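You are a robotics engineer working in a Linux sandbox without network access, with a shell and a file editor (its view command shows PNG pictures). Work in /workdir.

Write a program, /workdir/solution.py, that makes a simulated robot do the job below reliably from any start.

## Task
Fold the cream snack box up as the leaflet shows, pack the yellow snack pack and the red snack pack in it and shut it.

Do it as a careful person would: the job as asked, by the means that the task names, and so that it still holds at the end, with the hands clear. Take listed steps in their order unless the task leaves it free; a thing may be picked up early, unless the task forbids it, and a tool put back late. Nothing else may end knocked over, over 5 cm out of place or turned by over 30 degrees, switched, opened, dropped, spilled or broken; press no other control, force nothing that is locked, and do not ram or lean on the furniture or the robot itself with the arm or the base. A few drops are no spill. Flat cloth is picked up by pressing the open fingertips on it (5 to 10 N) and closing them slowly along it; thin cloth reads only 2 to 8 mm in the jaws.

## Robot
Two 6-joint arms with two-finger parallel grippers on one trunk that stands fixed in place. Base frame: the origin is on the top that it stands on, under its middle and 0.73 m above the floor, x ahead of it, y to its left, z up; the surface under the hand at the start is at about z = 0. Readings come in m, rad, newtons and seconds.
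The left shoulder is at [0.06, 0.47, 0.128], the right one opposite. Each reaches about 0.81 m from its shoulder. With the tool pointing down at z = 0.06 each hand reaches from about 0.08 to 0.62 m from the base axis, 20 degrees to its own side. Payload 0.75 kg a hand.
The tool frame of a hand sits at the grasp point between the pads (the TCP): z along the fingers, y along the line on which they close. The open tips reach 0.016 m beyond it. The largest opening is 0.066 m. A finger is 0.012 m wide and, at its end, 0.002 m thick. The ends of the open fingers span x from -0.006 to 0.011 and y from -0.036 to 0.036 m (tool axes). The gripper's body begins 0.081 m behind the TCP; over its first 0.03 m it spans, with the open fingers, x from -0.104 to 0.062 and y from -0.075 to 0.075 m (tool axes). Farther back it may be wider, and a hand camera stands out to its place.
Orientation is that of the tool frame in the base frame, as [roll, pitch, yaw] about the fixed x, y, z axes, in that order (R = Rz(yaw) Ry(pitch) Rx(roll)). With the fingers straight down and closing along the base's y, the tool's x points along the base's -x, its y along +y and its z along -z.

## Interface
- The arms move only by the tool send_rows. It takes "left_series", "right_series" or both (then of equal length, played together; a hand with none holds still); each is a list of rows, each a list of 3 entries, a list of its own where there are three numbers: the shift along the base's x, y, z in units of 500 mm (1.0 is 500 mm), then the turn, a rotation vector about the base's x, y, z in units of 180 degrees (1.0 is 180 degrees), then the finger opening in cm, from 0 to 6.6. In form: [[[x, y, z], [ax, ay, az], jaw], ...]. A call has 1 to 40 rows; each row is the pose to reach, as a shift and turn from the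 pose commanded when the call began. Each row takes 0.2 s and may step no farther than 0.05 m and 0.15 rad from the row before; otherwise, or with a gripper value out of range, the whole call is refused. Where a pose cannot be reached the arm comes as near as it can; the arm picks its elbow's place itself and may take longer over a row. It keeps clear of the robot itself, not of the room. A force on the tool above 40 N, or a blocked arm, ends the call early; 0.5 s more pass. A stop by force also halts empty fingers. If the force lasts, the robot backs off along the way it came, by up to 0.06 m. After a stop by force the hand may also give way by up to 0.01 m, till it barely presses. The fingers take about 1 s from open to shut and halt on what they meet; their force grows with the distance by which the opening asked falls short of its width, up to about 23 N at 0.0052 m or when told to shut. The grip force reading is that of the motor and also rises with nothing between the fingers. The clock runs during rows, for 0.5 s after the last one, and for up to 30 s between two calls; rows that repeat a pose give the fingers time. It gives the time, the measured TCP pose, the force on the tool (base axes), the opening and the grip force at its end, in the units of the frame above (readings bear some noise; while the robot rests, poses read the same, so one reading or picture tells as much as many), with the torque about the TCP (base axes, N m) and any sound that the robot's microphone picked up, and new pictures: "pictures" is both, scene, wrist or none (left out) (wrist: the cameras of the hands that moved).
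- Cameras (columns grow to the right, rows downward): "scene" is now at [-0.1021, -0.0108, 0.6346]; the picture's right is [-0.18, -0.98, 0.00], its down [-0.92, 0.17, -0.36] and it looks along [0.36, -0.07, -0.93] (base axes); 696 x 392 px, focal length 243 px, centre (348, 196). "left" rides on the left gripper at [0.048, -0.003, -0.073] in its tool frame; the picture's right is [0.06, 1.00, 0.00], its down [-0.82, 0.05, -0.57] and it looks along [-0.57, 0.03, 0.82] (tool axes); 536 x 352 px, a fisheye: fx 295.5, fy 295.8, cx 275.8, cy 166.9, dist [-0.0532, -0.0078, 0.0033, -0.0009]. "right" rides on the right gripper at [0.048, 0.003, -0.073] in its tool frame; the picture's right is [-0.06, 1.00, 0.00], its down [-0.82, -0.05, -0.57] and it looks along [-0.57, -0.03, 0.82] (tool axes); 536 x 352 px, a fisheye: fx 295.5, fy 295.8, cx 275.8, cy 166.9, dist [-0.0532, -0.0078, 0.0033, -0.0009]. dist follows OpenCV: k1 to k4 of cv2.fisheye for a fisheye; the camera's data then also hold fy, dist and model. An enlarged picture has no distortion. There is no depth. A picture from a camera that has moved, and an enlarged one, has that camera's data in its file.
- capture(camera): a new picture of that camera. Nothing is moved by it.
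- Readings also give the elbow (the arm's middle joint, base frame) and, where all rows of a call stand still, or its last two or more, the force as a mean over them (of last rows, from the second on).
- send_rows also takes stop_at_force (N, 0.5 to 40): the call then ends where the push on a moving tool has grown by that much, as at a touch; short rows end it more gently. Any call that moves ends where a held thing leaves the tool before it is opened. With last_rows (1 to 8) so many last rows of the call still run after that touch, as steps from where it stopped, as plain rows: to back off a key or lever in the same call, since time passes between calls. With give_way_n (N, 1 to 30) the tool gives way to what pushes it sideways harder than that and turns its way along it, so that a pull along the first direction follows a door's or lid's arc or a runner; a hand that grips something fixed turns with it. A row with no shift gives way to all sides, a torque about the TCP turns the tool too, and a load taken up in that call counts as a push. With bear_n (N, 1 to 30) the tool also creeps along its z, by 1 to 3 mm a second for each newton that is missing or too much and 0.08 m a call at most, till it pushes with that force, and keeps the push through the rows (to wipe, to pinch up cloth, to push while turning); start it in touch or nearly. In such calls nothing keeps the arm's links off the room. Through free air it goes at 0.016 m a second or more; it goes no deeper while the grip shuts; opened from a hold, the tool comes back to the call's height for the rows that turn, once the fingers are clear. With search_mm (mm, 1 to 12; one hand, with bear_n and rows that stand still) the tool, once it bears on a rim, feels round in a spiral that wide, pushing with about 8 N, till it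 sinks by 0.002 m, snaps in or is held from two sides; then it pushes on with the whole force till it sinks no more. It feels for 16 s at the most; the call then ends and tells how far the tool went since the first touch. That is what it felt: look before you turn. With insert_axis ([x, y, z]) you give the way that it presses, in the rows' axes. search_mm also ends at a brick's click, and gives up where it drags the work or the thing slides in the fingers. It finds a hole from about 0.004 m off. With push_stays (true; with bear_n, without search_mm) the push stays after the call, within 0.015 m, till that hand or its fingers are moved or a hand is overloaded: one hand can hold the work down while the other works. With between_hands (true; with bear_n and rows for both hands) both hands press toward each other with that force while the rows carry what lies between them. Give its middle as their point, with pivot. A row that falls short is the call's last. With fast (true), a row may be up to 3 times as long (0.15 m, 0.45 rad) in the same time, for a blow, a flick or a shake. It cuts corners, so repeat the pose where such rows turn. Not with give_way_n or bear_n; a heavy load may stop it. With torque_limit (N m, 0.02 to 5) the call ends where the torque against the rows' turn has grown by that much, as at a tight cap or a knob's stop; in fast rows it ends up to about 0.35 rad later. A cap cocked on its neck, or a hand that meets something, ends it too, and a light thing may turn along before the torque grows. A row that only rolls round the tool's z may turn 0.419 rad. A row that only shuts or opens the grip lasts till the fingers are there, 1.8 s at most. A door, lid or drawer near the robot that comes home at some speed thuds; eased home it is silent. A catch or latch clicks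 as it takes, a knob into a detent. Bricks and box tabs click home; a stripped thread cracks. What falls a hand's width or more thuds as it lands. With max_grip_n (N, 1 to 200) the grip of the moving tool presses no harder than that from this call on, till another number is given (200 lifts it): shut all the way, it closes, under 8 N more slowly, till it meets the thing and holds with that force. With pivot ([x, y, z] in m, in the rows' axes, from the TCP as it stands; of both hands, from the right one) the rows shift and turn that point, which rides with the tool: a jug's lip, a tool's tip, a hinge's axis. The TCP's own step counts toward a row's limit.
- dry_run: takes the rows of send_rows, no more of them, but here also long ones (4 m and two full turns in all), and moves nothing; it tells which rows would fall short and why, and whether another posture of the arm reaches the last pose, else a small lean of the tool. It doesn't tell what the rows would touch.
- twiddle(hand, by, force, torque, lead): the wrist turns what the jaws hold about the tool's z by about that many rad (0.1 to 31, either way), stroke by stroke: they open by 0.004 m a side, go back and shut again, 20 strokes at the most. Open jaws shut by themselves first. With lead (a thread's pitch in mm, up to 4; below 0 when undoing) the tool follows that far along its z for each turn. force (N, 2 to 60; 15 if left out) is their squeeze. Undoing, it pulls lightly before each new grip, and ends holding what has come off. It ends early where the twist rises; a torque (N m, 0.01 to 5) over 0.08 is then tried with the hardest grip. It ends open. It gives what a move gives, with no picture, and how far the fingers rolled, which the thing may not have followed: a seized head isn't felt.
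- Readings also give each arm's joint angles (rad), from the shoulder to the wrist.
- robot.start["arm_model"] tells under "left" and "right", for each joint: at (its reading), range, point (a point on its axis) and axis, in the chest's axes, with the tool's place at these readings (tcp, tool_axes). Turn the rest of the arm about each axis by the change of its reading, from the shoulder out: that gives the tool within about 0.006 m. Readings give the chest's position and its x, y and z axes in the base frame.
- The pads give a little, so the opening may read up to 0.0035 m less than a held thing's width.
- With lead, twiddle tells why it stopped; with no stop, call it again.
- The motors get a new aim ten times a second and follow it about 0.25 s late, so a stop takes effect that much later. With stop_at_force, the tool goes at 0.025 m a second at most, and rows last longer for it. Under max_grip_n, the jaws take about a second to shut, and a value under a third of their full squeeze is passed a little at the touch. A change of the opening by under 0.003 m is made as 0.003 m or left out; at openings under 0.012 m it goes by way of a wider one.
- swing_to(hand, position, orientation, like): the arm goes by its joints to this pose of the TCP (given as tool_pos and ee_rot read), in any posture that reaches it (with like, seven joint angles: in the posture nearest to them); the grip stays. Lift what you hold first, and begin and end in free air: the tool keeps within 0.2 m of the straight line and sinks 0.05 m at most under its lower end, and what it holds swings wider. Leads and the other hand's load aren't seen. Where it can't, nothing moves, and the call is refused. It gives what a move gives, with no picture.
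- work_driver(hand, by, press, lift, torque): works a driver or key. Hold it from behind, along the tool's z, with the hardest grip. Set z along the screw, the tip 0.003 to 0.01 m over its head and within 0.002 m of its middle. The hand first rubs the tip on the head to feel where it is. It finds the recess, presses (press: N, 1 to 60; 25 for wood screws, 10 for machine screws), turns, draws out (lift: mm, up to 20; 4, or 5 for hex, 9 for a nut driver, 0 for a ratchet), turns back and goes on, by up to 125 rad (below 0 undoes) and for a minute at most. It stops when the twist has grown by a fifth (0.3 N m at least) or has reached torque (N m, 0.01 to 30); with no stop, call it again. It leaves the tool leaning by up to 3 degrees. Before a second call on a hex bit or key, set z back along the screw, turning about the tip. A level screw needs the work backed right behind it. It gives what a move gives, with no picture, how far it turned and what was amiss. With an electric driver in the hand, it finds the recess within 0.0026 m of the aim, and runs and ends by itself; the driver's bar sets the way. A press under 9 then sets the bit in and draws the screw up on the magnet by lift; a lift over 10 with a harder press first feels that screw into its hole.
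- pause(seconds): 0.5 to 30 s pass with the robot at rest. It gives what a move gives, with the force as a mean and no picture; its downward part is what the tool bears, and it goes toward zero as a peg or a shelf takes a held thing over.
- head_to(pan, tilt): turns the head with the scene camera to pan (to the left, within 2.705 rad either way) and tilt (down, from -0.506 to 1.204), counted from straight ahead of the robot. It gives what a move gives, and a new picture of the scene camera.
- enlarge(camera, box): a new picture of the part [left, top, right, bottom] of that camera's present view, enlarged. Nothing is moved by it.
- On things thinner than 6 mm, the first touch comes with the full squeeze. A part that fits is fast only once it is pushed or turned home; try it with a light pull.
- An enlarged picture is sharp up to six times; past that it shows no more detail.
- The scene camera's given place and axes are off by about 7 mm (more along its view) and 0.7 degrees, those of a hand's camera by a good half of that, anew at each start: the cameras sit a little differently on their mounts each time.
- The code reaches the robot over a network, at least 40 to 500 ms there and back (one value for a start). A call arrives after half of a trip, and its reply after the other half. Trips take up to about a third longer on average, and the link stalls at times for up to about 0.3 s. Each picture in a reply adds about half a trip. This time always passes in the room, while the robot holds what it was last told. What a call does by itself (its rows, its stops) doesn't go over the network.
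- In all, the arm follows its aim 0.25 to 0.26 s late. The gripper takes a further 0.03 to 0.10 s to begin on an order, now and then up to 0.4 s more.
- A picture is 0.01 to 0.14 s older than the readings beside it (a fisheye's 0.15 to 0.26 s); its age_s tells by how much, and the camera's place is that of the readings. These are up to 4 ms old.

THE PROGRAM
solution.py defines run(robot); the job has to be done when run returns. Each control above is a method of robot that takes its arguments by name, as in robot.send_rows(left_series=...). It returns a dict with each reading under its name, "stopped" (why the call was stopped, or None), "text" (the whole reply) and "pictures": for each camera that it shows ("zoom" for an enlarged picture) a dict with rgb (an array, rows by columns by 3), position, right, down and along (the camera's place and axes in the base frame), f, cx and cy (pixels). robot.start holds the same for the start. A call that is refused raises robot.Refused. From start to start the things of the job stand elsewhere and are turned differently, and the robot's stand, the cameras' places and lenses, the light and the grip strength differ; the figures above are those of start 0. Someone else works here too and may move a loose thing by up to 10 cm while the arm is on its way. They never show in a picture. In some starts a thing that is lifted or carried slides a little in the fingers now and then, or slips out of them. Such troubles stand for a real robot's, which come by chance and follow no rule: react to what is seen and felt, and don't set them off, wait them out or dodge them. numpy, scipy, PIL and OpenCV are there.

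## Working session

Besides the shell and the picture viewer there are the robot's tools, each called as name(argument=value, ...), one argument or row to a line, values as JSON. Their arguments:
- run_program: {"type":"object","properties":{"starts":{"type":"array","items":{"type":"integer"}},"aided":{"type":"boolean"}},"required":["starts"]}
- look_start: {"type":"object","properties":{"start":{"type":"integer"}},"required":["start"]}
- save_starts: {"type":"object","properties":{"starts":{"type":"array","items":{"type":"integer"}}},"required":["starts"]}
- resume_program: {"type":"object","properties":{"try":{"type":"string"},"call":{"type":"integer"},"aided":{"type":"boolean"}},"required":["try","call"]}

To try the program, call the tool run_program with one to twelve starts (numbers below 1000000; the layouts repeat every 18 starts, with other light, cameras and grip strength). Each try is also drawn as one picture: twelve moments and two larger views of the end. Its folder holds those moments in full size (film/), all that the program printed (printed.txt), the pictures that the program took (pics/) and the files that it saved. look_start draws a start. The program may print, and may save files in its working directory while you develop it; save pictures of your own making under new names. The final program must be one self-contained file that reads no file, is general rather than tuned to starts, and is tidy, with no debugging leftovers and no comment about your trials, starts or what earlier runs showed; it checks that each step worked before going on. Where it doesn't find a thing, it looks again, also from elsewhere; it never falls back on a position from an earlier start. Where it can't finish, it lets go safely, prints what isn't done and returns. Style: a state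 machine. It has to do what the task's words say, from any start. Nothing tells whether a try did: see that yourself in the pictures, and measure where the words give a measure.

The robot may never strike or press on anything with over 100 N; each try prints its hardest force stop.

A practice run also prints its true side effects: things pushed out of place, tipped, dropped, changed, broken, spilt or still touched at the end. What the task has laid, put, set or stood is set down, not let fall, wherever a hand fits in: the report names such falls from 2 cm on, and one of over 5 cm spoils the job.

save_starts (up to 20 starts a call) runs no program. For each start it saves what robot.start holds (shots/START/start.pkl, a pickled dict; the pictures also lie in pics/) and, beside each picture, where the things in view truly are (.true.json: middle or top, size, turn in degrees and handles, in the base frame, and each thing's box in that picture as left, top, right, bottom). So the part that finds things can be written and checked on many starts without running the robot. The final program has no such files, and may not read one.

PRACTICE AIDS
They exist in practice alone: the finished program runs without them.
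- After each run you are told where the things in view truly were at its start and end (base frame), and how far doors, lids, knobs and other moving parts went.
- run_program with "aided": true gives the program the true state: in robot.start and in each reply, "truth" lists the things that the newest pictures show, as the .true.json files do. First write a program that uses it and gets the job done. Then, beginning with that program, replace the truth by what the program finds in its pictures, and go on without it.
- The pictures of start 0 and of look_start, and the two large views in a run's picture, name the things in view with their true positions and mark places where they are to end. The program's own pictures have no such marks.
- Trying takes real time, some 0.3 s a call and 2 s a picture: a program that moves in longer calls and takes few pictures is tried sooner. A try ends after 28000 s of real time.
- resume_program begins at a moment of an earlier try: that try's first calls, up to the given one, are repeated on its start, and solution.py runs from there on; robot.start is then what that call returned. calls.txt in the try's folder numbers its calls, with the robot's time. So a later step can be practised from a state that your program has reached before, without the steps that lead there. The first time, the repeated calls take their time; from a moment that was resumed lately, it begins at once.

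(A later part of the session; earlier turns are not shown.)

```bash
cd /workdir; cat src/i_shut.py src/j_shift.py
```

```text
# ---------------------------------------------------------------- packing and shutting

CARRY_HEIGHT, TUCK_WIDTH = .085, .043
PACK_RIM = np.array(list(itertools.product((-.5, .5), np.linspace(-.5, .5, 5), (-.5, .5)))) * PACK


class Pack(Step):
    """Take a pack by its width and lay it lengthwise in the box, x mm from the middle."""

    def __init__(self, world, colour, xs):
        super().__init__(world)
        self.colour, self.xs, (centre, axes, _) = colour, xs, world.things[colour][0]
        least, strokes = np.degrees(wrap(2 * (self.box.yaw - np.arctan2(axes[1, 0], axes[0, 0]))) / 2), []
        tools, costs = astride(axes[:, 0], tilts=(-32, -18, 0, 18, 32), weight=.8)
        solids = self.box.solids(family('back wall')) + world.but('board', *COLOURS)

        def risk(label):
            at = np.array([key.p + PACK_RIM @ (key.turn @ axes).T for key in self.keys(centre, *label, 17)[1:-1]])
            return 3 * crowding(min(distance(at, solids).min(), from_robot(at).min())) + label[2] + abs(label[1]) / 900

        for x, angle in itertools.product(xs, (least, least - 180, least + 180)):
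            cost, label = min((risk(label), label) for label in itertools.product([x], [angle], (0, .1, .2, .3)))
            strokes.append((label, self.keys(centre, *label, 8), tools, costs + cost))
        self.roles = Role(strokes, PACK[0], ['floor', 'left side', 'right side'], ['board', *COLOURS]),

    def cast(self, R=np.eye(3), t=np.zeros(3), bound=np.inf):
        """The pack stays where it is while the box is shifted."""
        world = self.world.imagined(self.box.placed(*(R @ self.box.centre + t)[:2], self.box.yaw + rotvec(R)[2]))
        role, = Pack(world, self.colour, self.xs).roles
        cost, parts = cast(world, [role], bound=bound - role.least)
        return cost + role.least, parts

    def keys(self, centre, x, angle, detour, count):
        """From the grip up, across in a bow that leads away from the lid, and down."""
        grip, goal, bow = centre - Z * 2 * MM, self.box.at(x, 12, 12), -self.box.R @ Y * 2 * detour
        across = [Key((grip + (goal - grip) * t + bow * t * (1 - t)) * [1, 1, 0] + Z * CARRY_HEIGHT, self.box, turn(Z, angle * t))
                  for t in np.linspace(0, 1, count)]
        return [Key(grip, self.box), *across, Key(goal, self.box, turn(Z, angle))]

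    def play(self, lead):
        (x, angle, detour), arm, (centre, axes, _) = lead.label, lead.arm, self.world.things[self.colour][0]
        label, ahead = centre + axes @ [0, -LABEL_OFF, PACK[2] / 2], lead.R[:, 0]
        over = centre + Z * .045
        self.reach({arm: Way(over + ahead * max((label - over) @ ahead - .008, 0), lead.R, OPEN)})
        arm.settle()
        self.world.confirm()
        seen = read_label(self.world.hand_view(arm)[0], self.colour, label)
        if not seen:
            arm.go(arm.p + Z * .035)
            seen = read_label(self.world.hand_view(arm)[0], self.colour, label)
        turned = np.degrees(rotvec(seen[1] @ axes.T)[2]) if seen else 0
        if not seen or np.linalg.norm(seen[0] - centre) > .015 or abs(turned) > 10:
            self.world.things[self.colour] = [seen] if seen else self.world.things[self.colour]
            raise Retry(f'the {self.colour} snack pack is not where it was')
        self.note('seen %s %.1f' % ((seen[0] - centre) * 1e3, turned), arm)
        grip, *carried, laid = (Way(key.p, key.turn @ turn(Z, turned) @ lead.R) for key in self.keys(seen[0], x, angle - turned, detour, 9))
        arm.go(grip.p + Z * .025, grip.R)
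        arm.settle(MM)
        arm.go(grip.p)
        arm.go(width=0., max_grip_n=14)
        if not self.holds(arm):
            raise Retry(f'the {self.colour} snack pack is not between the fingers')
        arm.bias = np.zeros(6)
        try:
            arm.move(carried, step=.03, carrying=True)
            arm.settle()
            self.world.confirm()
            self.note('over', arm)
            self.lay(arm, laid)
        except Retry:
            if self.holds(arm):
                nearest = np.argmin([np.linalg.norm(way.p - arm.pose()[0]) for way in carried])
                arm.move(carried[nearest::-1], step=.03, carrying=True)
                self.lay(arm, grip)
            raise
        self.world.things[self.colour] = [(laid.p + Z * 2 * MM, turn(Z, angle) @ axes, PACK / 2)]
        self.leave(arm)

    @staticmethod
    def holds(arm):
        return abs(arm.opening() - PACK[0]) < 6 * MM

    @staticmethod
    def lay(arm, way):
        arm.move([Way(way.p + Z * 8 * MM), Way(way.p, force=-Z * 3)], carrying=True)
        arm.go(width=.062, force=np.zeros(3), max_grip_n=200)


class Shut(Step):
    """One hand lowers the lid and then backs the box; the other holds it first, and then tucks the flap in."""

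    expected, sprung_open = dict(zip(LID, (88, 92, 87))), dict(zip(LID, (50, 45, 70)))

    def __init__(self, world):
        super().__init__(world)
        back = self.box.R @ Y
        self.boxes = self.through(LID[:2], np.maximum([(66, 30), (84, 39), (90, 49)], (0, self.box.angles['lid'])), 6)
        self.leans = [turn(self.box.R @ X, -np.interp(box.bend(LID[:2]), (60, 135), (56, 40))) for box in self.boxes]
        slid = self.boxes[-1].bent({'lid': self.boxes[-1].angles['lid'] - 4})  # the box gives way once it isn't held
        self.slid = slid.placed(*self.box.at(0, -6)[:2], self.box.yaw)
        pokers = np.array([turn(back, tilt) @ turn(Z, roll) @ frame(-Z, back) for tilt in (0, -20, 20) for roll in range(0, 360, 30)])
        keys = [Key(behind_face(box['lid'], 0, .085, finger(lean @ pokers[0])) - box['lid'].inner * .004, box, lean)
                for box, lean in zip(spread_over(self.boxes, 4), spread_over(self.leans, 4))]
        landing, tucks = ([key._replace(p=key.p + Z * .004) for key, *_ in stages] for stages in self.tucking(self.slid))
        keys = [keys[0]._replace(p=self.clear_behind(keys[0].p)), *keys, Key(self.slid.at(0, 100, 30), tucks[2].box, self.leans[-1])]
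        pinches = []
        for side, sign in SIDES.items():
            tools, costs = astride(self.box.R @ X * sign, tilts=(-44, -32, 32, 44), weight=0)
            fit = (tools[:, 2, 0] > 0) & (tools[..., 2] @ back > 0)
            pinches.append((side, [Key(self.box.at(94 * sign, -38, 30), key.box) for key in keys[:5:2]], tools[fit], costs[fit]))
        self.roles = (Role([(None, keys, pokers, np.repeat([0, .1, .1], 12))], 0., LID),
                      Role(pinches, .01, ['floor', 'left side', 'right side', 'left front ear', 'right front ear'] + FRONT,
                           meets=[(k, 0) for k in range(5)]),
                      Role([(None, [landing[0], landing[-2], tucks[0], tucks[2]], *astride(back, weight=.6))],
                           TUCK_WIDTH, LID[1:] + FRONT, meets=[(4, 0), (4, 1), (5, 1), (5, 3)]))

    def clear_behind(self, p):
        back = self.box.R @ Y
        return p + back * (((self.box.corners(family('lid')) - p) @ back).max() + .022)

    @staticmethod
    def straddle(box):
        """With the front finger on the flap and the rear one on the lid: how far out that one bears, and the turn of the hand."""
        low, lid = box['lid flap'].at(0, .025, -CARD / 2), box['lid']
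        out, inner = (low - lid.at(0, 0, -CARD / 2)) @ lid.axes[:, 1:]
        out -= np.sqrt((TUCK_WIDTH - 1.5 * MM) ** 2 - inner ** 2)
        _, y, z = (lid.at(0, out, -CARD / 2) - low) @ box.R
        return out, turn(box.R @ X, np.degrees(np.arctan2(z, y)))

    @classmethod
    def tucking(cls, standing):
        """The stages by which a hand takes the lid over, astride the flap's crease, and those by which it tucks the flap in."""
        def stage(lid, flap, width=TUCK_WIDTH, push=0):
            box = standing.bent(dict(zip(LID, (90, lid, flap))))
            out, lean = cls.straddle(box.bent({'lid': max(lid, 56)}))
            p = box['lid'].at(0, out, -CARD / 2) - lean @ box.R @ Y * (width - 1.5 * MM) / 2
            return Key(p, box, lean), width, box['lid flap'].inner * push - Z * min(push, 1.5)

        now = min(standing.angles['lid flap'], 80)
        landing = [stage(lid, now, OPEN) for lid in np.linspace(standing.angles['lid'] - 5, 56, 4)] + [stage(56, now), stage(62, now + 4)]
        tucks = [stage(68, 85, push=3), stage(70, 106, push=6), stage(81, 106, push=6)]
        box, lean = standing.bent(dict(zip(LID, (90, 82, 90)))), turn(standing.R @ X, 10)
        rear = box['lid'].at(0, cls.straddle(tucks[-1][0].box)[0] + .002, -CARD / 2)
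        return landing, tucks + [(Key(rear - lean @ box.R @ Y * .032, box, lean), WIDE, -Z * 2)]

    def play(self, lead, pinch, tuck):
        pusher, holder, spot = lead.arm, pinch.arm, self.box.at(94 * SIDES[pinch.label], -38, 30)
        ways = [Way(behind_face(box['lid'], 0, .085, finger(lean @ lead.R)), lean @ lead.R, 0., box['lid'].inner * 3)
                for box, lean in zip(self.boxes, self.leans)]
        start = Way(self.clear_behind(ways[0].p), ways[0].R, force=np.zeros(3))
        self.reach({holder: Way(spot, pinch.R, .03).raised(), pusher: start.raised()})
        self.world.confirm()
        holder.go(spot)
        holder.settle()
        holder.go(width=0.)
        holder.go(force=-Z * 8)
        try:
            pusher.move([start])
            pusher.move(ways, step=None)
            self.note('lowered', pusher)
            holder.move([Way(force=np.zeros(3)), Way(width=.02), Way(spot - pinch.R[:, 2] * .07)])
            self.tuck_in(pusher, tuck)
        except Retry:
            away = [Way(width=min(holder.opening() + .023, OPEN)), Way(holder.pose()[0] - holder.R[:, 2] * .07, force=np.zeros(3))]
            for arm, retreat in (pusher, [start]), (holder, away):
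                with contextlib.suppress(Retry):
                    arm.move(retreat)
            raise
        finally:
            self.world.box = self.world.box.bent(self.sprung_open)
        self.leave(pusher, holder)

    def tuck_in(self, pusher, tuck):
        holder, world = tuck.arm, self.world

        def ways(guess, leeway):
            world.follow(guess, LID[1:])
            if np.linalg.norm(world.box.centre - guess.centre) > leeway or world.box.angles['lid'] < 30:
                raise Retry('the box has slid away under the fingers')
            return [[Way(key.p, key.turn @ world.box.R @ self.box.R.T @ tuck.R, width, force) for key, width, force in stages]
                    for stages in self.tucking(world.box)]

        landing, _ = ways(self.slid, .04)
        self.reach({holder: Way(landing[0].p - landing[0].R[:, 2] * .06, landing[0].R, OPEN)})
        holder.settle(3 * MM)
        holder.move(landing, step=.008)
        self.note('astride', holder)
        _, tucks = ways(world.box.bent({'lid': 62, 'lid flap': world.box.angles['lid flap'] + 4}), .017)
        back, behind = world.box.R @ Y, behind_face(world.box['back wall'], 0, .03, finger(pusher.R))
        pusher.move([Way(pusher.p + Z * .012, force=np.zeros(3)), Way(behind + back * .025 + Z * .06), Way(behind + back * .02), Way(behind)])
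        for i, way in enumerate(tucks):
            self.rig.move({holder: [way], pusher: [Way(force=-back * max(way.force @ back - 1.5, 0))]}, step=.005)
            if i in (1, 2):
                pusher.settle()
                holder.settle()
            self.note('tuck', holder)
        pusher.go(pusher.p + back * .015)


class PressShut(Step):
    """Press down a lid whose flap is in."""

    expected, movable = Shut.expected, False

    def __init__(self, world):
        super().__init__(world)
        self.spot = self.box.at(0, -58, 54)
        self.roles = Role([(None, [Key(self.spot + Z * .025, self.box)], POKERS[0], 6 * POKERS[1])], 0., LID),

    def play(self, lead):
        self.reach({lead.arm: Way(self.spot, lead.R).raised()})
        self.world.confirm()
        lead.arm.move([Way(self.spot + Z * .035), Way(self.spot + Z * sole(finger(lead.R)), force=-Z * 4)], step=.006)
        self.leave(lead.arm)


# ---------------------------------------------------------------- shifting the box to where the hands get at it

EASY, HARD, HOPELESS = .9, 2.5, 12  # costs of a step


class Drag(Step):
    """Slide the box with a fingertip on each of two panels that lie flat."""

    def __init__(self, world, goal):
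        super().__init__(world)
        self.goal, boxes = goal, [self.box.toward(goal, t) for t in (0, .5, 1)]
        flat = [name for name in PANELS if self.box.corners([name])[:, 2].max() < 5 * MM]
        spots = [(x, y) for name, ys in (('inner wall', [-168]), ('floor', [-45, 45]), ('lid', [170, 230])) if name in flat
                 for y in ys for x in (-50, 50)]
        strokes = [(spot, [Key(box.at(*spot, 3), box, force=-Z * 7) for box in boxes], *POKERS) for spot in spots]
        self.roles = [Role(strokes, 0., flat, meets=[(k, k) for k in range(len(boxes) + 1)])] * 2

    @staticmethod
    def jointly(lead, helper):
        return .1 * (150 / (np.hypot(*np.subtract(lead, helper)) + 1)) ** 2

    def play(self, *parts):
        self.reach({arm: Way(self.box.at(*spot, 3), R).raised() for arm, spot, R, _ in parts})
        self.world.confirm()
        n, ways = int(max(np.linalg.norm(self.goal.at(*spot) - self.box.at(*spot)) for _, spot, *_ in parts) / .008) + 3, {}
        for arm, spot, *_ in parts:
            self.press(arm, self.box.at(*spot, 3), 7)
            shifts = [self.box.toward(self.goal, t).at(*spot) - self.box.at(*spot) for t in np.linspace(0, 1, n)]
            ways[arm] = [Way(arm.p + b, force=arm.force + unit(b - a + Z * 1e-9) * 4) for a, b in zip(shifts, shifts[1:])]
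        self.rig.move(ways, step=None)
        self.world.box = self.goal
        self.rig.move({arm: [Way(arm.pose()[0], force=-Z * 5), Way(force=np.zeros(3)), Way(arm.pose()[0] + Z * .01)] for arm in ways})
        self.leave(*ways)


class Carry(ByWall):
    """Slide the box by one of its walls."""

    def __init__(self, world, goal):
        super().__init__(world)
        self.goal = goal
        self.roles = self.pinching(self.slide(5), lambda _, along: 2 * abs(along)),

    def slide(self, count):
        return [self.box.toward(self.goal, t) for t in np.linspace(0, 1, count)]

    def play(self, lead):
        arm = lead.arm
        self.reach({arm: self.over(lead).raised()})
        self.world.confirm()
        self.pinch(lead)
        self.world.box = self.goal
        arm.move(self.ways(lead, self.slide(16)[1:]), carrying=True)
        arm.settle()
        arm.go(width=.024)
        self.leave(arm)


def box_gaps(world, boxes, R=np.eye(3), t=np.zeros(3)):
    """The least gaps from the box in these states to the things and to the robot, under which flat card passes."""
    points = np.vstack([box.rim()[0][::4] for box in boxes])
    points = points[np.unique((points / .004).round(), axis=0, return_index=True)[1]]
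    at = points @ np.swapaxes(R, -1, -2) + t[..., None, :]
    return np.array([distance(at, world.but()).min(-1), from_robot(at[..., points[:, 2] > 6 * MM, :]).min(-1, initial=1) - 4 * MM])


def site_cost(step, R, t):
    """What it costs to have the box there during the step: what is worked on has to lie on the table."""
    lead = step.roles[0]
    low = step.box.corners(['floor', *lead.touched, *step.expected])
    at = low[low[:, 2] < .02] @ np.swapaxes(R, -1, -2) + t[..., None, :]
    return crowding(box_gaps(step.world, lead.boxes, R, t).min(0), .02) + crowding(step.world.on_table(at).min(-1))


def shifts_for(step, cost, later):
    """Places to which the box can slide and at which the step would cost clearly less, with their totals, best first.

    A place counts for more where the later steps can be done as well.
    """
    world, box, found = step.world, step.box, []
    floors = np.clip(box_gaps(world, [box]), (2 * MM, -1), 8 * MM) - 2 * MM

    def weigh(candidates, best):
        turns = wrap(candidates[:, 2] - box.yaw)
        R = about(2, turns)
        t = candidates * [1, 1, 0] - R @ box.centre
        fixed = .35 + np.linalg.norm(candidates[:, :2] - box.centre[:2], axis=1) + .1 * np.abs(turns) + site_cost(step, R, t)
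        good = []
        for i in np.argsort(fixed):
            bound, goal = min(best + .6, cost) - fixed[i], box.placed(*candidates[i])
            more, parts = step.cast(R[i], t[i], bound) if bound > 0 else (0, None)
            if parts and all(box_gaps(world, [box.toward(goal, part) for part in np.linspace(.1, 1, 8)]) > floors):
                best = min(best, fixed[i] + more)
                good.append((fixed[i] + more, i))
        for total, i in sorted(good)[:120]:
            for k, other in enumerate(later):
                room_left = EASY - site_cost(other, R[i], t[i])
                total -= .85 ** k * (room_left - other.cast(R[i], t[i], room_left)[0] if room_left > 0 else 0)
            found.append((total, tuple(candidates[i])))
        return best

    least = weigh(places(np.arange(.07, .3, .025), np.arange(-.3, .31, .025), box.yaw + np.radians(np.arange(-105, 106, 15))), cost)
    if found:
        weigh(around(np.array(min(found)[1]), .01, 1, .1), least)
    return [(total, box.placed(*place)) for total, place in sorted(found)]
```

```bash
cd /workdir; cat src/k_job.py; cat dev/hook.py; cat mk.sh
```

```text
# ---------------------------------------------------------------- which steps are due
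# Each function gives, by name, the steps that the box as it stands calls for; `tries` counts those that were made.

def lies_flat(world, tries, wall):
    """Whether the fold of a wall has yet to be started; if that fails twice, it is raised all the same."""
    return world.box.bend(family(wall)[:2]) < 7 and tries[Tip, wall] < tries[Raise, wall] + 2


def sides_due(world, tries):
    """A side that lies flat is first lifted a little, so that a finger gets under its edge."""
    steps = {}
    for name in 'left side', 'right side':
        if world.box.angles[name] < 4.5 and tries[Raise, f'{name} a little'] <= 2 * tries[Raise, name] + 1:
            steps[f'{name} a little'] = Raise(world, [name], [(30,)], {name: 10}, ((0, 30), (0, 15)), 26, (8, 14), hold=.5, step=3.5)
        elif world.box.angles[name] < 82 - 2 * min(tries[Raise, name], 4):
            expected = {name: 88} | dict.fromkeys(family(name)[1:], -20)
            steps[name] = Raise(world, [name], [(149,)], expected, ((135, 148), (8, 10)), 11, (8, 16), hold=10, jam=20)
    return steps


def ears_due(world, tries):
    """The ears, back ones first; then the sides once more, which have given way a little."""
    angles = world.box.angles
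    for end in 'back', 'front':
        steps = {name: Ear(world, name, min(157 + 5 * tries[Ear, name], 165))
                 for name in (f'left {end} ear', f'right {end} ear') if angles[name] < 86 - 3 * tries[Ear, name]}
        if steps:
            return steps
    return {f'{name} again': Raise(world, [name], [(94 + 5 * n,)], {name: 88}, ((0,), (4,)), 11, (6, 16, -4), hold=.5)
            for name in ('left side', 'right side') for n in [tries[Raise, f'{name} again']] if angles[name] < 86 - 2 * n}


def front_due(world, tries):
    name = 'front wall'
    if latched(world.box):
        return {}
    if lies_flat(world, tries, name):
        return {name: Tip(world, name, min(38 + 8 * tries[Tip, name], 60))}
    if world.box.angles[name] < 30:
        return {name: Raise(world, FRONT, [(30, 8, 8), (60, 10, 12), (92, 12, 14)], dict(zip(FRONT, (49, 3, 6))), ((0, 100), (4, 4.5)),
                            7 + 3 * min(tries[Raise, name], 3), (16, 8, 26), short=2 * MM)}
    return {name: Roll(world)}


def back_due(world, tries):
    name = 'back wall'
    if world.box.angles[name] > 33 and world.box.bend(LID[:2]) > 52:
        return {}
    if lies_flat(world, tries, name):
        return {name: Tip(world, name, min(42 + 8 * tries[Tip, name], 60))}
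    flap = world.box.angles['lid flap']
    n = 3 if flap < 25 else 2  # a folded flap is pushed at its crease
    return {name: Raise(world, LID[:n], [(92, 8, 0)[:n], (92, 45, 1)[:n]], dict(zip(LID, (42, 21, flap * (n < 3)))), ((0, 100), (1.5, 2)),
                        4 + min(tries[Raise, name], 3), (26, 16), short=2 * MM, step=3)}


def wings_due(world, tries):
    return {name: Twist(world, name, 125) if world.box.angles[name] < 52 else Crimp(world, name, max(.018 - .006 * tries[Crimp, name], .007))
            for name in ('left lid wing', 'right lid wing') if world.box.angles[name] < 87}


def flap_due(world, tries):
    name = 'lid flap'
    return {name: Twist(world, name, min(128 + 6 * tries[Twist, name], 140))} if world.box.angles[name] < 55 else {}


def packs_due(world, _):
    for colour, other in itertools.permutations(COLOURS):
        if not world.well_laid(colour):
            return {colour: Pack(world, colour, (-36 * np.sign(world.across_box(other)),) if other in world.packed() else (-36, 36))}
    return {}


def lid_due(world, tries):
    if not closed(world.box):
        return {'lid': Shut(world)}
    pressed = tries[PressShut, 'lid']
    if pressed and world.box.bend(LID[:2]) > max(179 - 1.5 * pressed, 176):
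        return {}
    if pressed > 3:
        raise GiveUp('the lid stays ajar')
    return {'lid': PressShut(world)}


def come_undone(world):
    """The states whose work on the open box has yet to be done, or has been lost."""
    lid, angles = world.box.bend(LID[:2]), world.box.angles
    lost = {'back': lid < 38, 'wings': min(angles['left lid wing'], angles['right lid wing']) < 76,
            'flap': angles['lid flap'] < 45, 'pack': not all(map(world.well_laid, COLOURS))}
    return [state for state in lost if lost[state] and lid < 110]


# ---------------------------------------------------------------- the state machine

SIGHTS = 10
State = collections.namedtuple('State', 'aim due limit following')
STATES = {
    'survey': State('finding the box and the snack packs', None, 4, 'calibrate'),
    'calibrate': State('finding where the hands truly are', None, 12, 'sides'),
    'sides': State('raising the sides', sides_due, 40, 'ears'),
    'ears': State('folding the ears in', ears_due, 32, 'front'),
    'front': State('rolling the front wall in', front_due, 20, 'back'),
    'back': State('raising the back wall', back_due, 16, 'wings'),
    'wings': State('folding the wings in', wings_due, 24, 'flap'),
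    'flap': State('folding the flap in', flap_due, 10, 'pack'),
    'pack': State('packing the snack packs', packs_due, 20, 'shut'),
    'shut': State('shutting the lid', lid_due, 18, 'check'),
    'check': State('seeing that the lid stays shut', None, 6, 'done'),
}


class Job(Hands):
    """Each pass through a state does the one step that is due, sees what came of it and names the next state."""

    def __init__(self, world):
        super().__init__(world)
        self.state, self.shifts, self.last = 'survey', 0, None
        self.visits, self.tries = collections.Counter(), collections.Counter()
        self.sights, self.visited = {arm.side: [] for arm in self.rig.arms}, {arm.side: [] for arm in self.rig.arms}

    def run(self):
        handlers = {'survey': self.survey, 'calibrate': self.calibrate, 'pack': self.mind_packs, 'shut': self.mind_packs, 'check': self.check}
        troubled = False
        while self.state != 'done':
            self.visits[self.state] += 1
            if self.visits[self.state] > STATES[self.state].limit:
                raise GiveUp('it went wrong too often')
            try:
                if troubled:
                    self.recover()
                troubled, self.state = False, handlers.get(self.state, self.work)()
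            except Retry as trouble:
                print(f'While {STATES[self.state].aim}: {trouble}')
                troubled = True

    def ahead(self):
        """The present state and those that follow it."""
        return list(STATES.values())[list(STATES).index(self.state):]

    def recover(self):
        self.withdraw()
        if self.state != 'survey':
            self.world.look()

    def survey(self):
        self.park()
        self.world.find_blank()
        self.world.find_surroundings()
        return 'calibrate'

    def calibrate(self):
        for arm in self.rig.arms:
            sights, visited = self.sights[arm.side], self.visited[arm.side]
            if len(sights) < SIGHTS:
                fresh = []
                for q in self.world.viewpoints(arm, visited, SIGHTS - len(sights)):
                    visited.append(q)
                    self.travel({arm: (q - arm.offset, OPEN)})
                    sight = self.world.sight(arm)
                    if sight:
                        fresh.append(sight)
                        calibrate(arm, sights + fresh)
                self.park()
                self.world.confirm()
                sights += fresh
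                while len(sights) > 3 and (misses := calibrate(arm, sights)).max() > 3:
                    del sights[np.argmax(misses)]
                return 'calibrate'
        self.world.look()
        return 'sides'

    def work(self):
        """Do the easiest of the steps that are due, or first shift the box to where it is easier."""
        for state in come_undone(self.world):
            if STATES[state] not in self.ahead():
                return state
        steps = STATES[self.state].due(self.world, self.tries)
        if not steps:
            return STATES[self.state].following
        if self.last not in [(type(step), name) for name, step in steps.items()]:
            for arm in self.rig.arms:
                arm.tried.clear()
        plans = {name: (cost + step.movable * site_cost(step, np.eye(3), np.zeros(3)), parts)
                 for name, step in steps.items() for cost, parts in [step.cast(bound=HOPELESS)]}
        name = min(plans, key=lambda name: plans[name][0])
        step, (cost, parts) = steps[name], plans[name]
        shift = self.plan_shift(step, cost) if step.movable and cost > (EASY, HARD, HARD, np.inf)[self.shifts] else None
        self.told(name, step, cost, parts, shift)
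        if not shift and cost >= HOPELESS:
            raise GiveUp('the hands cannot get at the box')
        self.last, self.shifts = (type(step), name), self.shifts + 1 if shift else 0
        step, parts = shift or (step, parts)
        self.world.pending = step.expected
        for part in parts:
            part.arm.tried.append(part.q)
        step.play(*parts)
        self.tries[type(step), name] += 1
        self.world.look()
        return self.state

    def mind_packs(self):
        """Work on, once the packs are found anew; one that the lid hides is taken to lie where it last did."""
        for colour in COLOURS if not closed(self.world.box) else ():
            with contextlib.suppress(Retry):
                self.world.find_pack(colour)
        return self.work()

    def check(self):
        self.rig.call('pause', seconds=10)
        self.world.pending = Shut.expected
        self.world.look()
        return 'shut' if lid_due(self.world, self.tries) else 'done'

    def outlook(self, step, count=6):
        """The steps that would follow this one if all went as expected."""
        world, steps = self.world.imagined(self.world.box.bent(step.expected)), []
        for state in self.ahead()[:-1]:
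            while len(steps) < count and (due := state.due(world, self.tries)):
                steps.append(next(iter(due.values())))
                world = world.imagined(world.box.bent(steps[-1].expected))
                if not steps[-1].expected:
                    break
        return steps

    def plan_shift(self, step, cost):
        """The move that takes the box to the best place for this step, and the hands' parts in it; or None."""
        best = np.inf, None
        for total, goal in shifts_for(step, cost, self.outlook(step))[:40]:
            if total < best[0]:
                move = (Carry if walls(self.world.box) else Drag)(self.world, goal)
                effort, parts = move.cast(bound=min(cost / 2 + .3, HARD, best[0] - total))
                best = (total + effort, (move, parts)) if parts else best
        return best[1]


def run(robot):
    job = Job(World(Rig(robot)))
    try:
        job.run()
        print('The box is folded, packed and shut.')
    except GiveUp as reason:
        try:
            job.withdraw()
        except Retry as trouble:
            print(f'The hands could not be drawn back: {trouble}')
        print(f'Stopped, as {reason}. Not done:', '; '.join(state.aim for state in job.ahead()))


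# ---- dev hook: logs truth against estimates, keeps snapshots
import traceback as _tb, time as _t, pickle as _p, base64 as _b
np.set_printoptions(precision=1,suppress=True,linewidth=200)
LOG=open('log.txt','w');T0=_t.time()
def log(*a): print(*a,file=LOG,flush=True)
SHORT={'left side':'LS','right side':'RS','left front ear':'LF','right front ear':'RF','left back ear':'LB','right back ear':'RB','front wall':'F','wall top':'T','inner wall':'I','back wall':'B','lid':'L','lid flap':'P','left lid wing':'LW','right lid wing':'RW'}
class D: n=0;time={};T={};A={};fresh={};shown={};notes=();snap=None;until=None;gauge=None;job=None;quiet=False;steps=0
def _truth(r):
    for x in r.get('truth',[]):
        D.T[x['name']]=x
        if 'now' in x: D.A[x['name'][16:]]=D.fresh[x['name'][16:]]=x['now']
_call=Rig.call
def _counted(s,name,**k):
    t=_t.time()
    try: r=_call(s,name,**k)
    except Retry: D.n+=1;raise
    D.time[name]=D.time.get(name,0)+_t.time()-t
    D.n+=1
    if name in('capture','enlarge','head_to'): _truth(r)
    if r.get('stopped'): log('!!',D.n,r['stopped'][:110],'<',*[f.name+str(f.lineno) for f in _tb.extract_stack()[-6:-2] if f.name not in('move','go','_snapped','work')])
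    for l in r['text'].split('\n'):
        if 'click' in l or 'out of reach' in l or 'thud' in l: log('TEXT',D.n,l[:110])
    return r
Rig.call=_counted
def _peek(w):
    if D.T: w.rig.call('capture',camera='scene')
def _leave(s,*arms):
    s.lift_off(*arms)
    if arms and getattr(s,'expected',None): D.fresh={};_peek(s.world)
    s.park()
Hands.leave=_leave
def _state(w):
    b=D.T.get('cream snack box');o=[]
    for k in SHORT:
        e=w.box.angles[k];t=D.fresh.get(k);v=e if t is None else t
        if abs(v-D.shown.get(k,0))>1.5 or (t is not None and abs(e-t)>3.5):
            o.append(SHORT[k]+('%.0f?'%e if t is None else '%.0f'%t+('(%.0f)'%e if abs(e-t)>2 else '')));D.shown[k]=v
    o.append('@%d,%d,%d'%(*w.box.centre[:2]*1e3,np.degrees(wrap(w.box.yaw))))
    if b: o.append('e%d,%d,%.1f'%(*((w.box.centre-b['centre'])[:2]*1e3).round(),np.degrees(wrap(w.box.yaw-np.radians(b['yaw']))))+(' tilt%d'%b['tilt'] if b['tilt']>1 else ''))
    return ' '.join(o)
_look=World.look;_fit=fit_box;FITS=[]
def fit_box(view,guess,loose,held=None):
    b=_fit(view,guess,loose,held);FITS[:]=[None]*len(FITS)+[(view,)];return b
def _logged(w,expected=None,*more,_look=lambda w,e:_look(w)):
    FITS.clear();t=_t.time();before=w.box;spots=dict(w.spots);expected=expected or dict(w.pending)
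    try: _look(w,expected,*more)
    finally:
        t=_t.time()-t;n=D.n;v=FITS[-1][0]
        log(n,'  look',_state(w),'%.2f'%Outline(v,w.box).share(v)[0],'x%d'%len(FITS) if len(FITS)>2 else '',*['%s moved'%k for k in spots if w.spots[k] is not spots[k]])
        _p.dump(dict(pic={k:x for k,x in v.picture.items() if k!='rgb'},png=cv2.imencode('.png',v.rgb)[1],p=v.p,R=v.R,free=cv2.imencode('.png',v.free)[1],before=before.state(),expected=expected,est=w.box.state(),T=dict(D.T),fresh=dict(D.fresh),A=dict(D.A),t=t),open('look%04d.pkl'%n,'wb'));D.fresh={};FITS.clear()
World.look=_logged
_follow=World.follow
World.follow=lambda w,g,l:_logged(w,{k:g.angles[k] for k in l},g,l,_look=lambda w,e,g,l:_follow(w,g,l))
def _note(s,tag,a):
    if tag.split()[0] in D.notes or type(s).__name__ in D.notes:
        p=a.pose()[0];R=s.box.R.T;D.fresh={};x=''
        if D.T and getattr(s,'expected',None):
            _peek(s.world);x=' '.join('%s%.0f'%(SHORT[k],D.fresh[k]) for k in s.expected if k in D.fresh)
        log(D.n,'   ',tag,a.side[0],R@(p-s.box.centre)*1e3,'e',R@(p-a.p)*1e3,'F',R@-a.felt(),'w%.0f'%(a.opening()*1e3),x)
Hands.note=_note
def _told(s,name,step,cost,parts,shift):
    nm=type(step).__name__+' '+SHORT.get(name,name)
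    if shift: g=shift[0].goal;nm='%s for %s to %d,%d,%d'%(type(shift[0]).__name__,nm,*g.centre[:2]*1e3,np.degrees(wrap(g.yaw)));parts=shift[1]
    log(D.n,nm,'%.1f'%cost,*['%s%s'%(p.arm.side[0],np.round(step.box.R.T@p.R[:,2]*10).astype(int)[:2]) for p in parts or []])
Job.told=_told
def _snap(j):
    w=j.world
    return dict(n=D.n,state=j.state,shifts=j.shifts,last=None,tries={(k[0].__name__,k[1]):v for k,v in j.tries.items()},box=w.box.state(),things=w.things,spots=w.spots,edges=w.edges,mount=w.mount,A=D.A,
      arms=[{k:v for k,v in vars(a).items() if k!='rig'} for a in j.rig.arms])
_work=Job.work
def _snapped(j):
    _p.dump(_snap(j),open('snap%04d.pkl'%D.n,'wb'));D.steps+=1
    if D.until and D.until(j): log('UNTIL');return 'done'
    return _work(j)
Job.work=_snapped
_sight=World.sight;_cal=calibrate;SI=[]
def _sighted(w,arm):
    r=_sight(w,arm);SI.append((arm.side,r));_p.dump(SI,open('sights.pkl','wb'));return r
World.sight=_sighted
MISS={}
def calibrate(arm,sights):
    m=_cal(arm,sights);MISS[arm.side]=m;return m
_calib=Job.calibrate
def _calibrated(j):
    r=_calib(j)
    if r!='calibrate':
        for a in j.rig.arms: log('  cal',a.side[0],len(j.visited[a.side]),'off',np.degrees(a.offset),'shift',a.shift*1e3,'cam',a.mount[:3]*1e3,'miss',MISS[a.side].mean().round(1),MISS[a.side].max().round(1))
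    return r
Job.calibrate=_calibrated
_survey=Job.survey
def _surveyed(j):
    r=_survey(j);w=j.world;o=[]
    for k,n in(('box leaflet','leaflet'),('small board','board'),('red snack pack','red'),('yellow snack pack','yellow')):
        c=w.spots[n]*[1,1,0] if n in w.spots else w.things[n][0][0] if n in w.things else None
        o.append(n[0]+(' none' if c is None else '%d,%d'%(*c[:2]*1e3,)+('e%d'%(np.linalg.norm((c-D.T[k]['centre'])[:2])*1e3) if k in D.T else '')))
    log(D.n,'survey',_state(w),*o,'edges',[round(e[1],2) for e in w.edges[1:]]);return r
Job.survey=_surveyed
_print=print
def print(*a,**k):
    if 'file' not in k: _print(D.n,'PRINT',*a,file=LOG,flush=True)
    _print(*a,**k)
_init=Job.__init__
def _resumed(j,world):
    _init(j,world);D.job=j;_truth(j.rig.robot.start)
    if D.snap:
        s=_p.loads(_b.b64decode(D.snap));w=world;D.n=s['n'];D.A=s['A'];j.state=s['state'];j.shifts=s['shifts'];j.tries.update({(globals()[k[0]],k[1]):v for k,v in s['tries'].items()})
        w.box=Box.of(s['box']);w.things,w.spots,w.edges,w.mount=s['things'],s['spots'],s['edges'],s['mount'];D.shown=dict(w.box.angles)
        for a,v in zip(j.rig.arms,s['arms']): vars(a).update(v)
        w.look()
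Job.__init__=_resumed
_run=run
def run(robot):
    try: _run(robot)
    finally:
        if D.job and D.T and D.job.world.box:
            log('END',D.job.state,' '.join('%s%.0f'%(SHORT[k],D.A[k]) for k in SHORT if k in D.A))
        log('took %.0fs, %d calls, clock %.0f'%(_t.time()-T0,D.n,D.job.rig.reply['clock']),{k:int(v) for k,v in D.time.items()})
#!/bin/bash
# mk.sh 'python lines' [snapshot file]
cd /workdir; cat src/[a-y]_*.py dev/hook.py > solution.py; echo "$1" >> solution.py
[ -n "$2" ] && echo "D.snap='$(base64 -w0 $2)'" >> solution.py
python -c "import ast;ast.parse(open('solution.py').read())"
```

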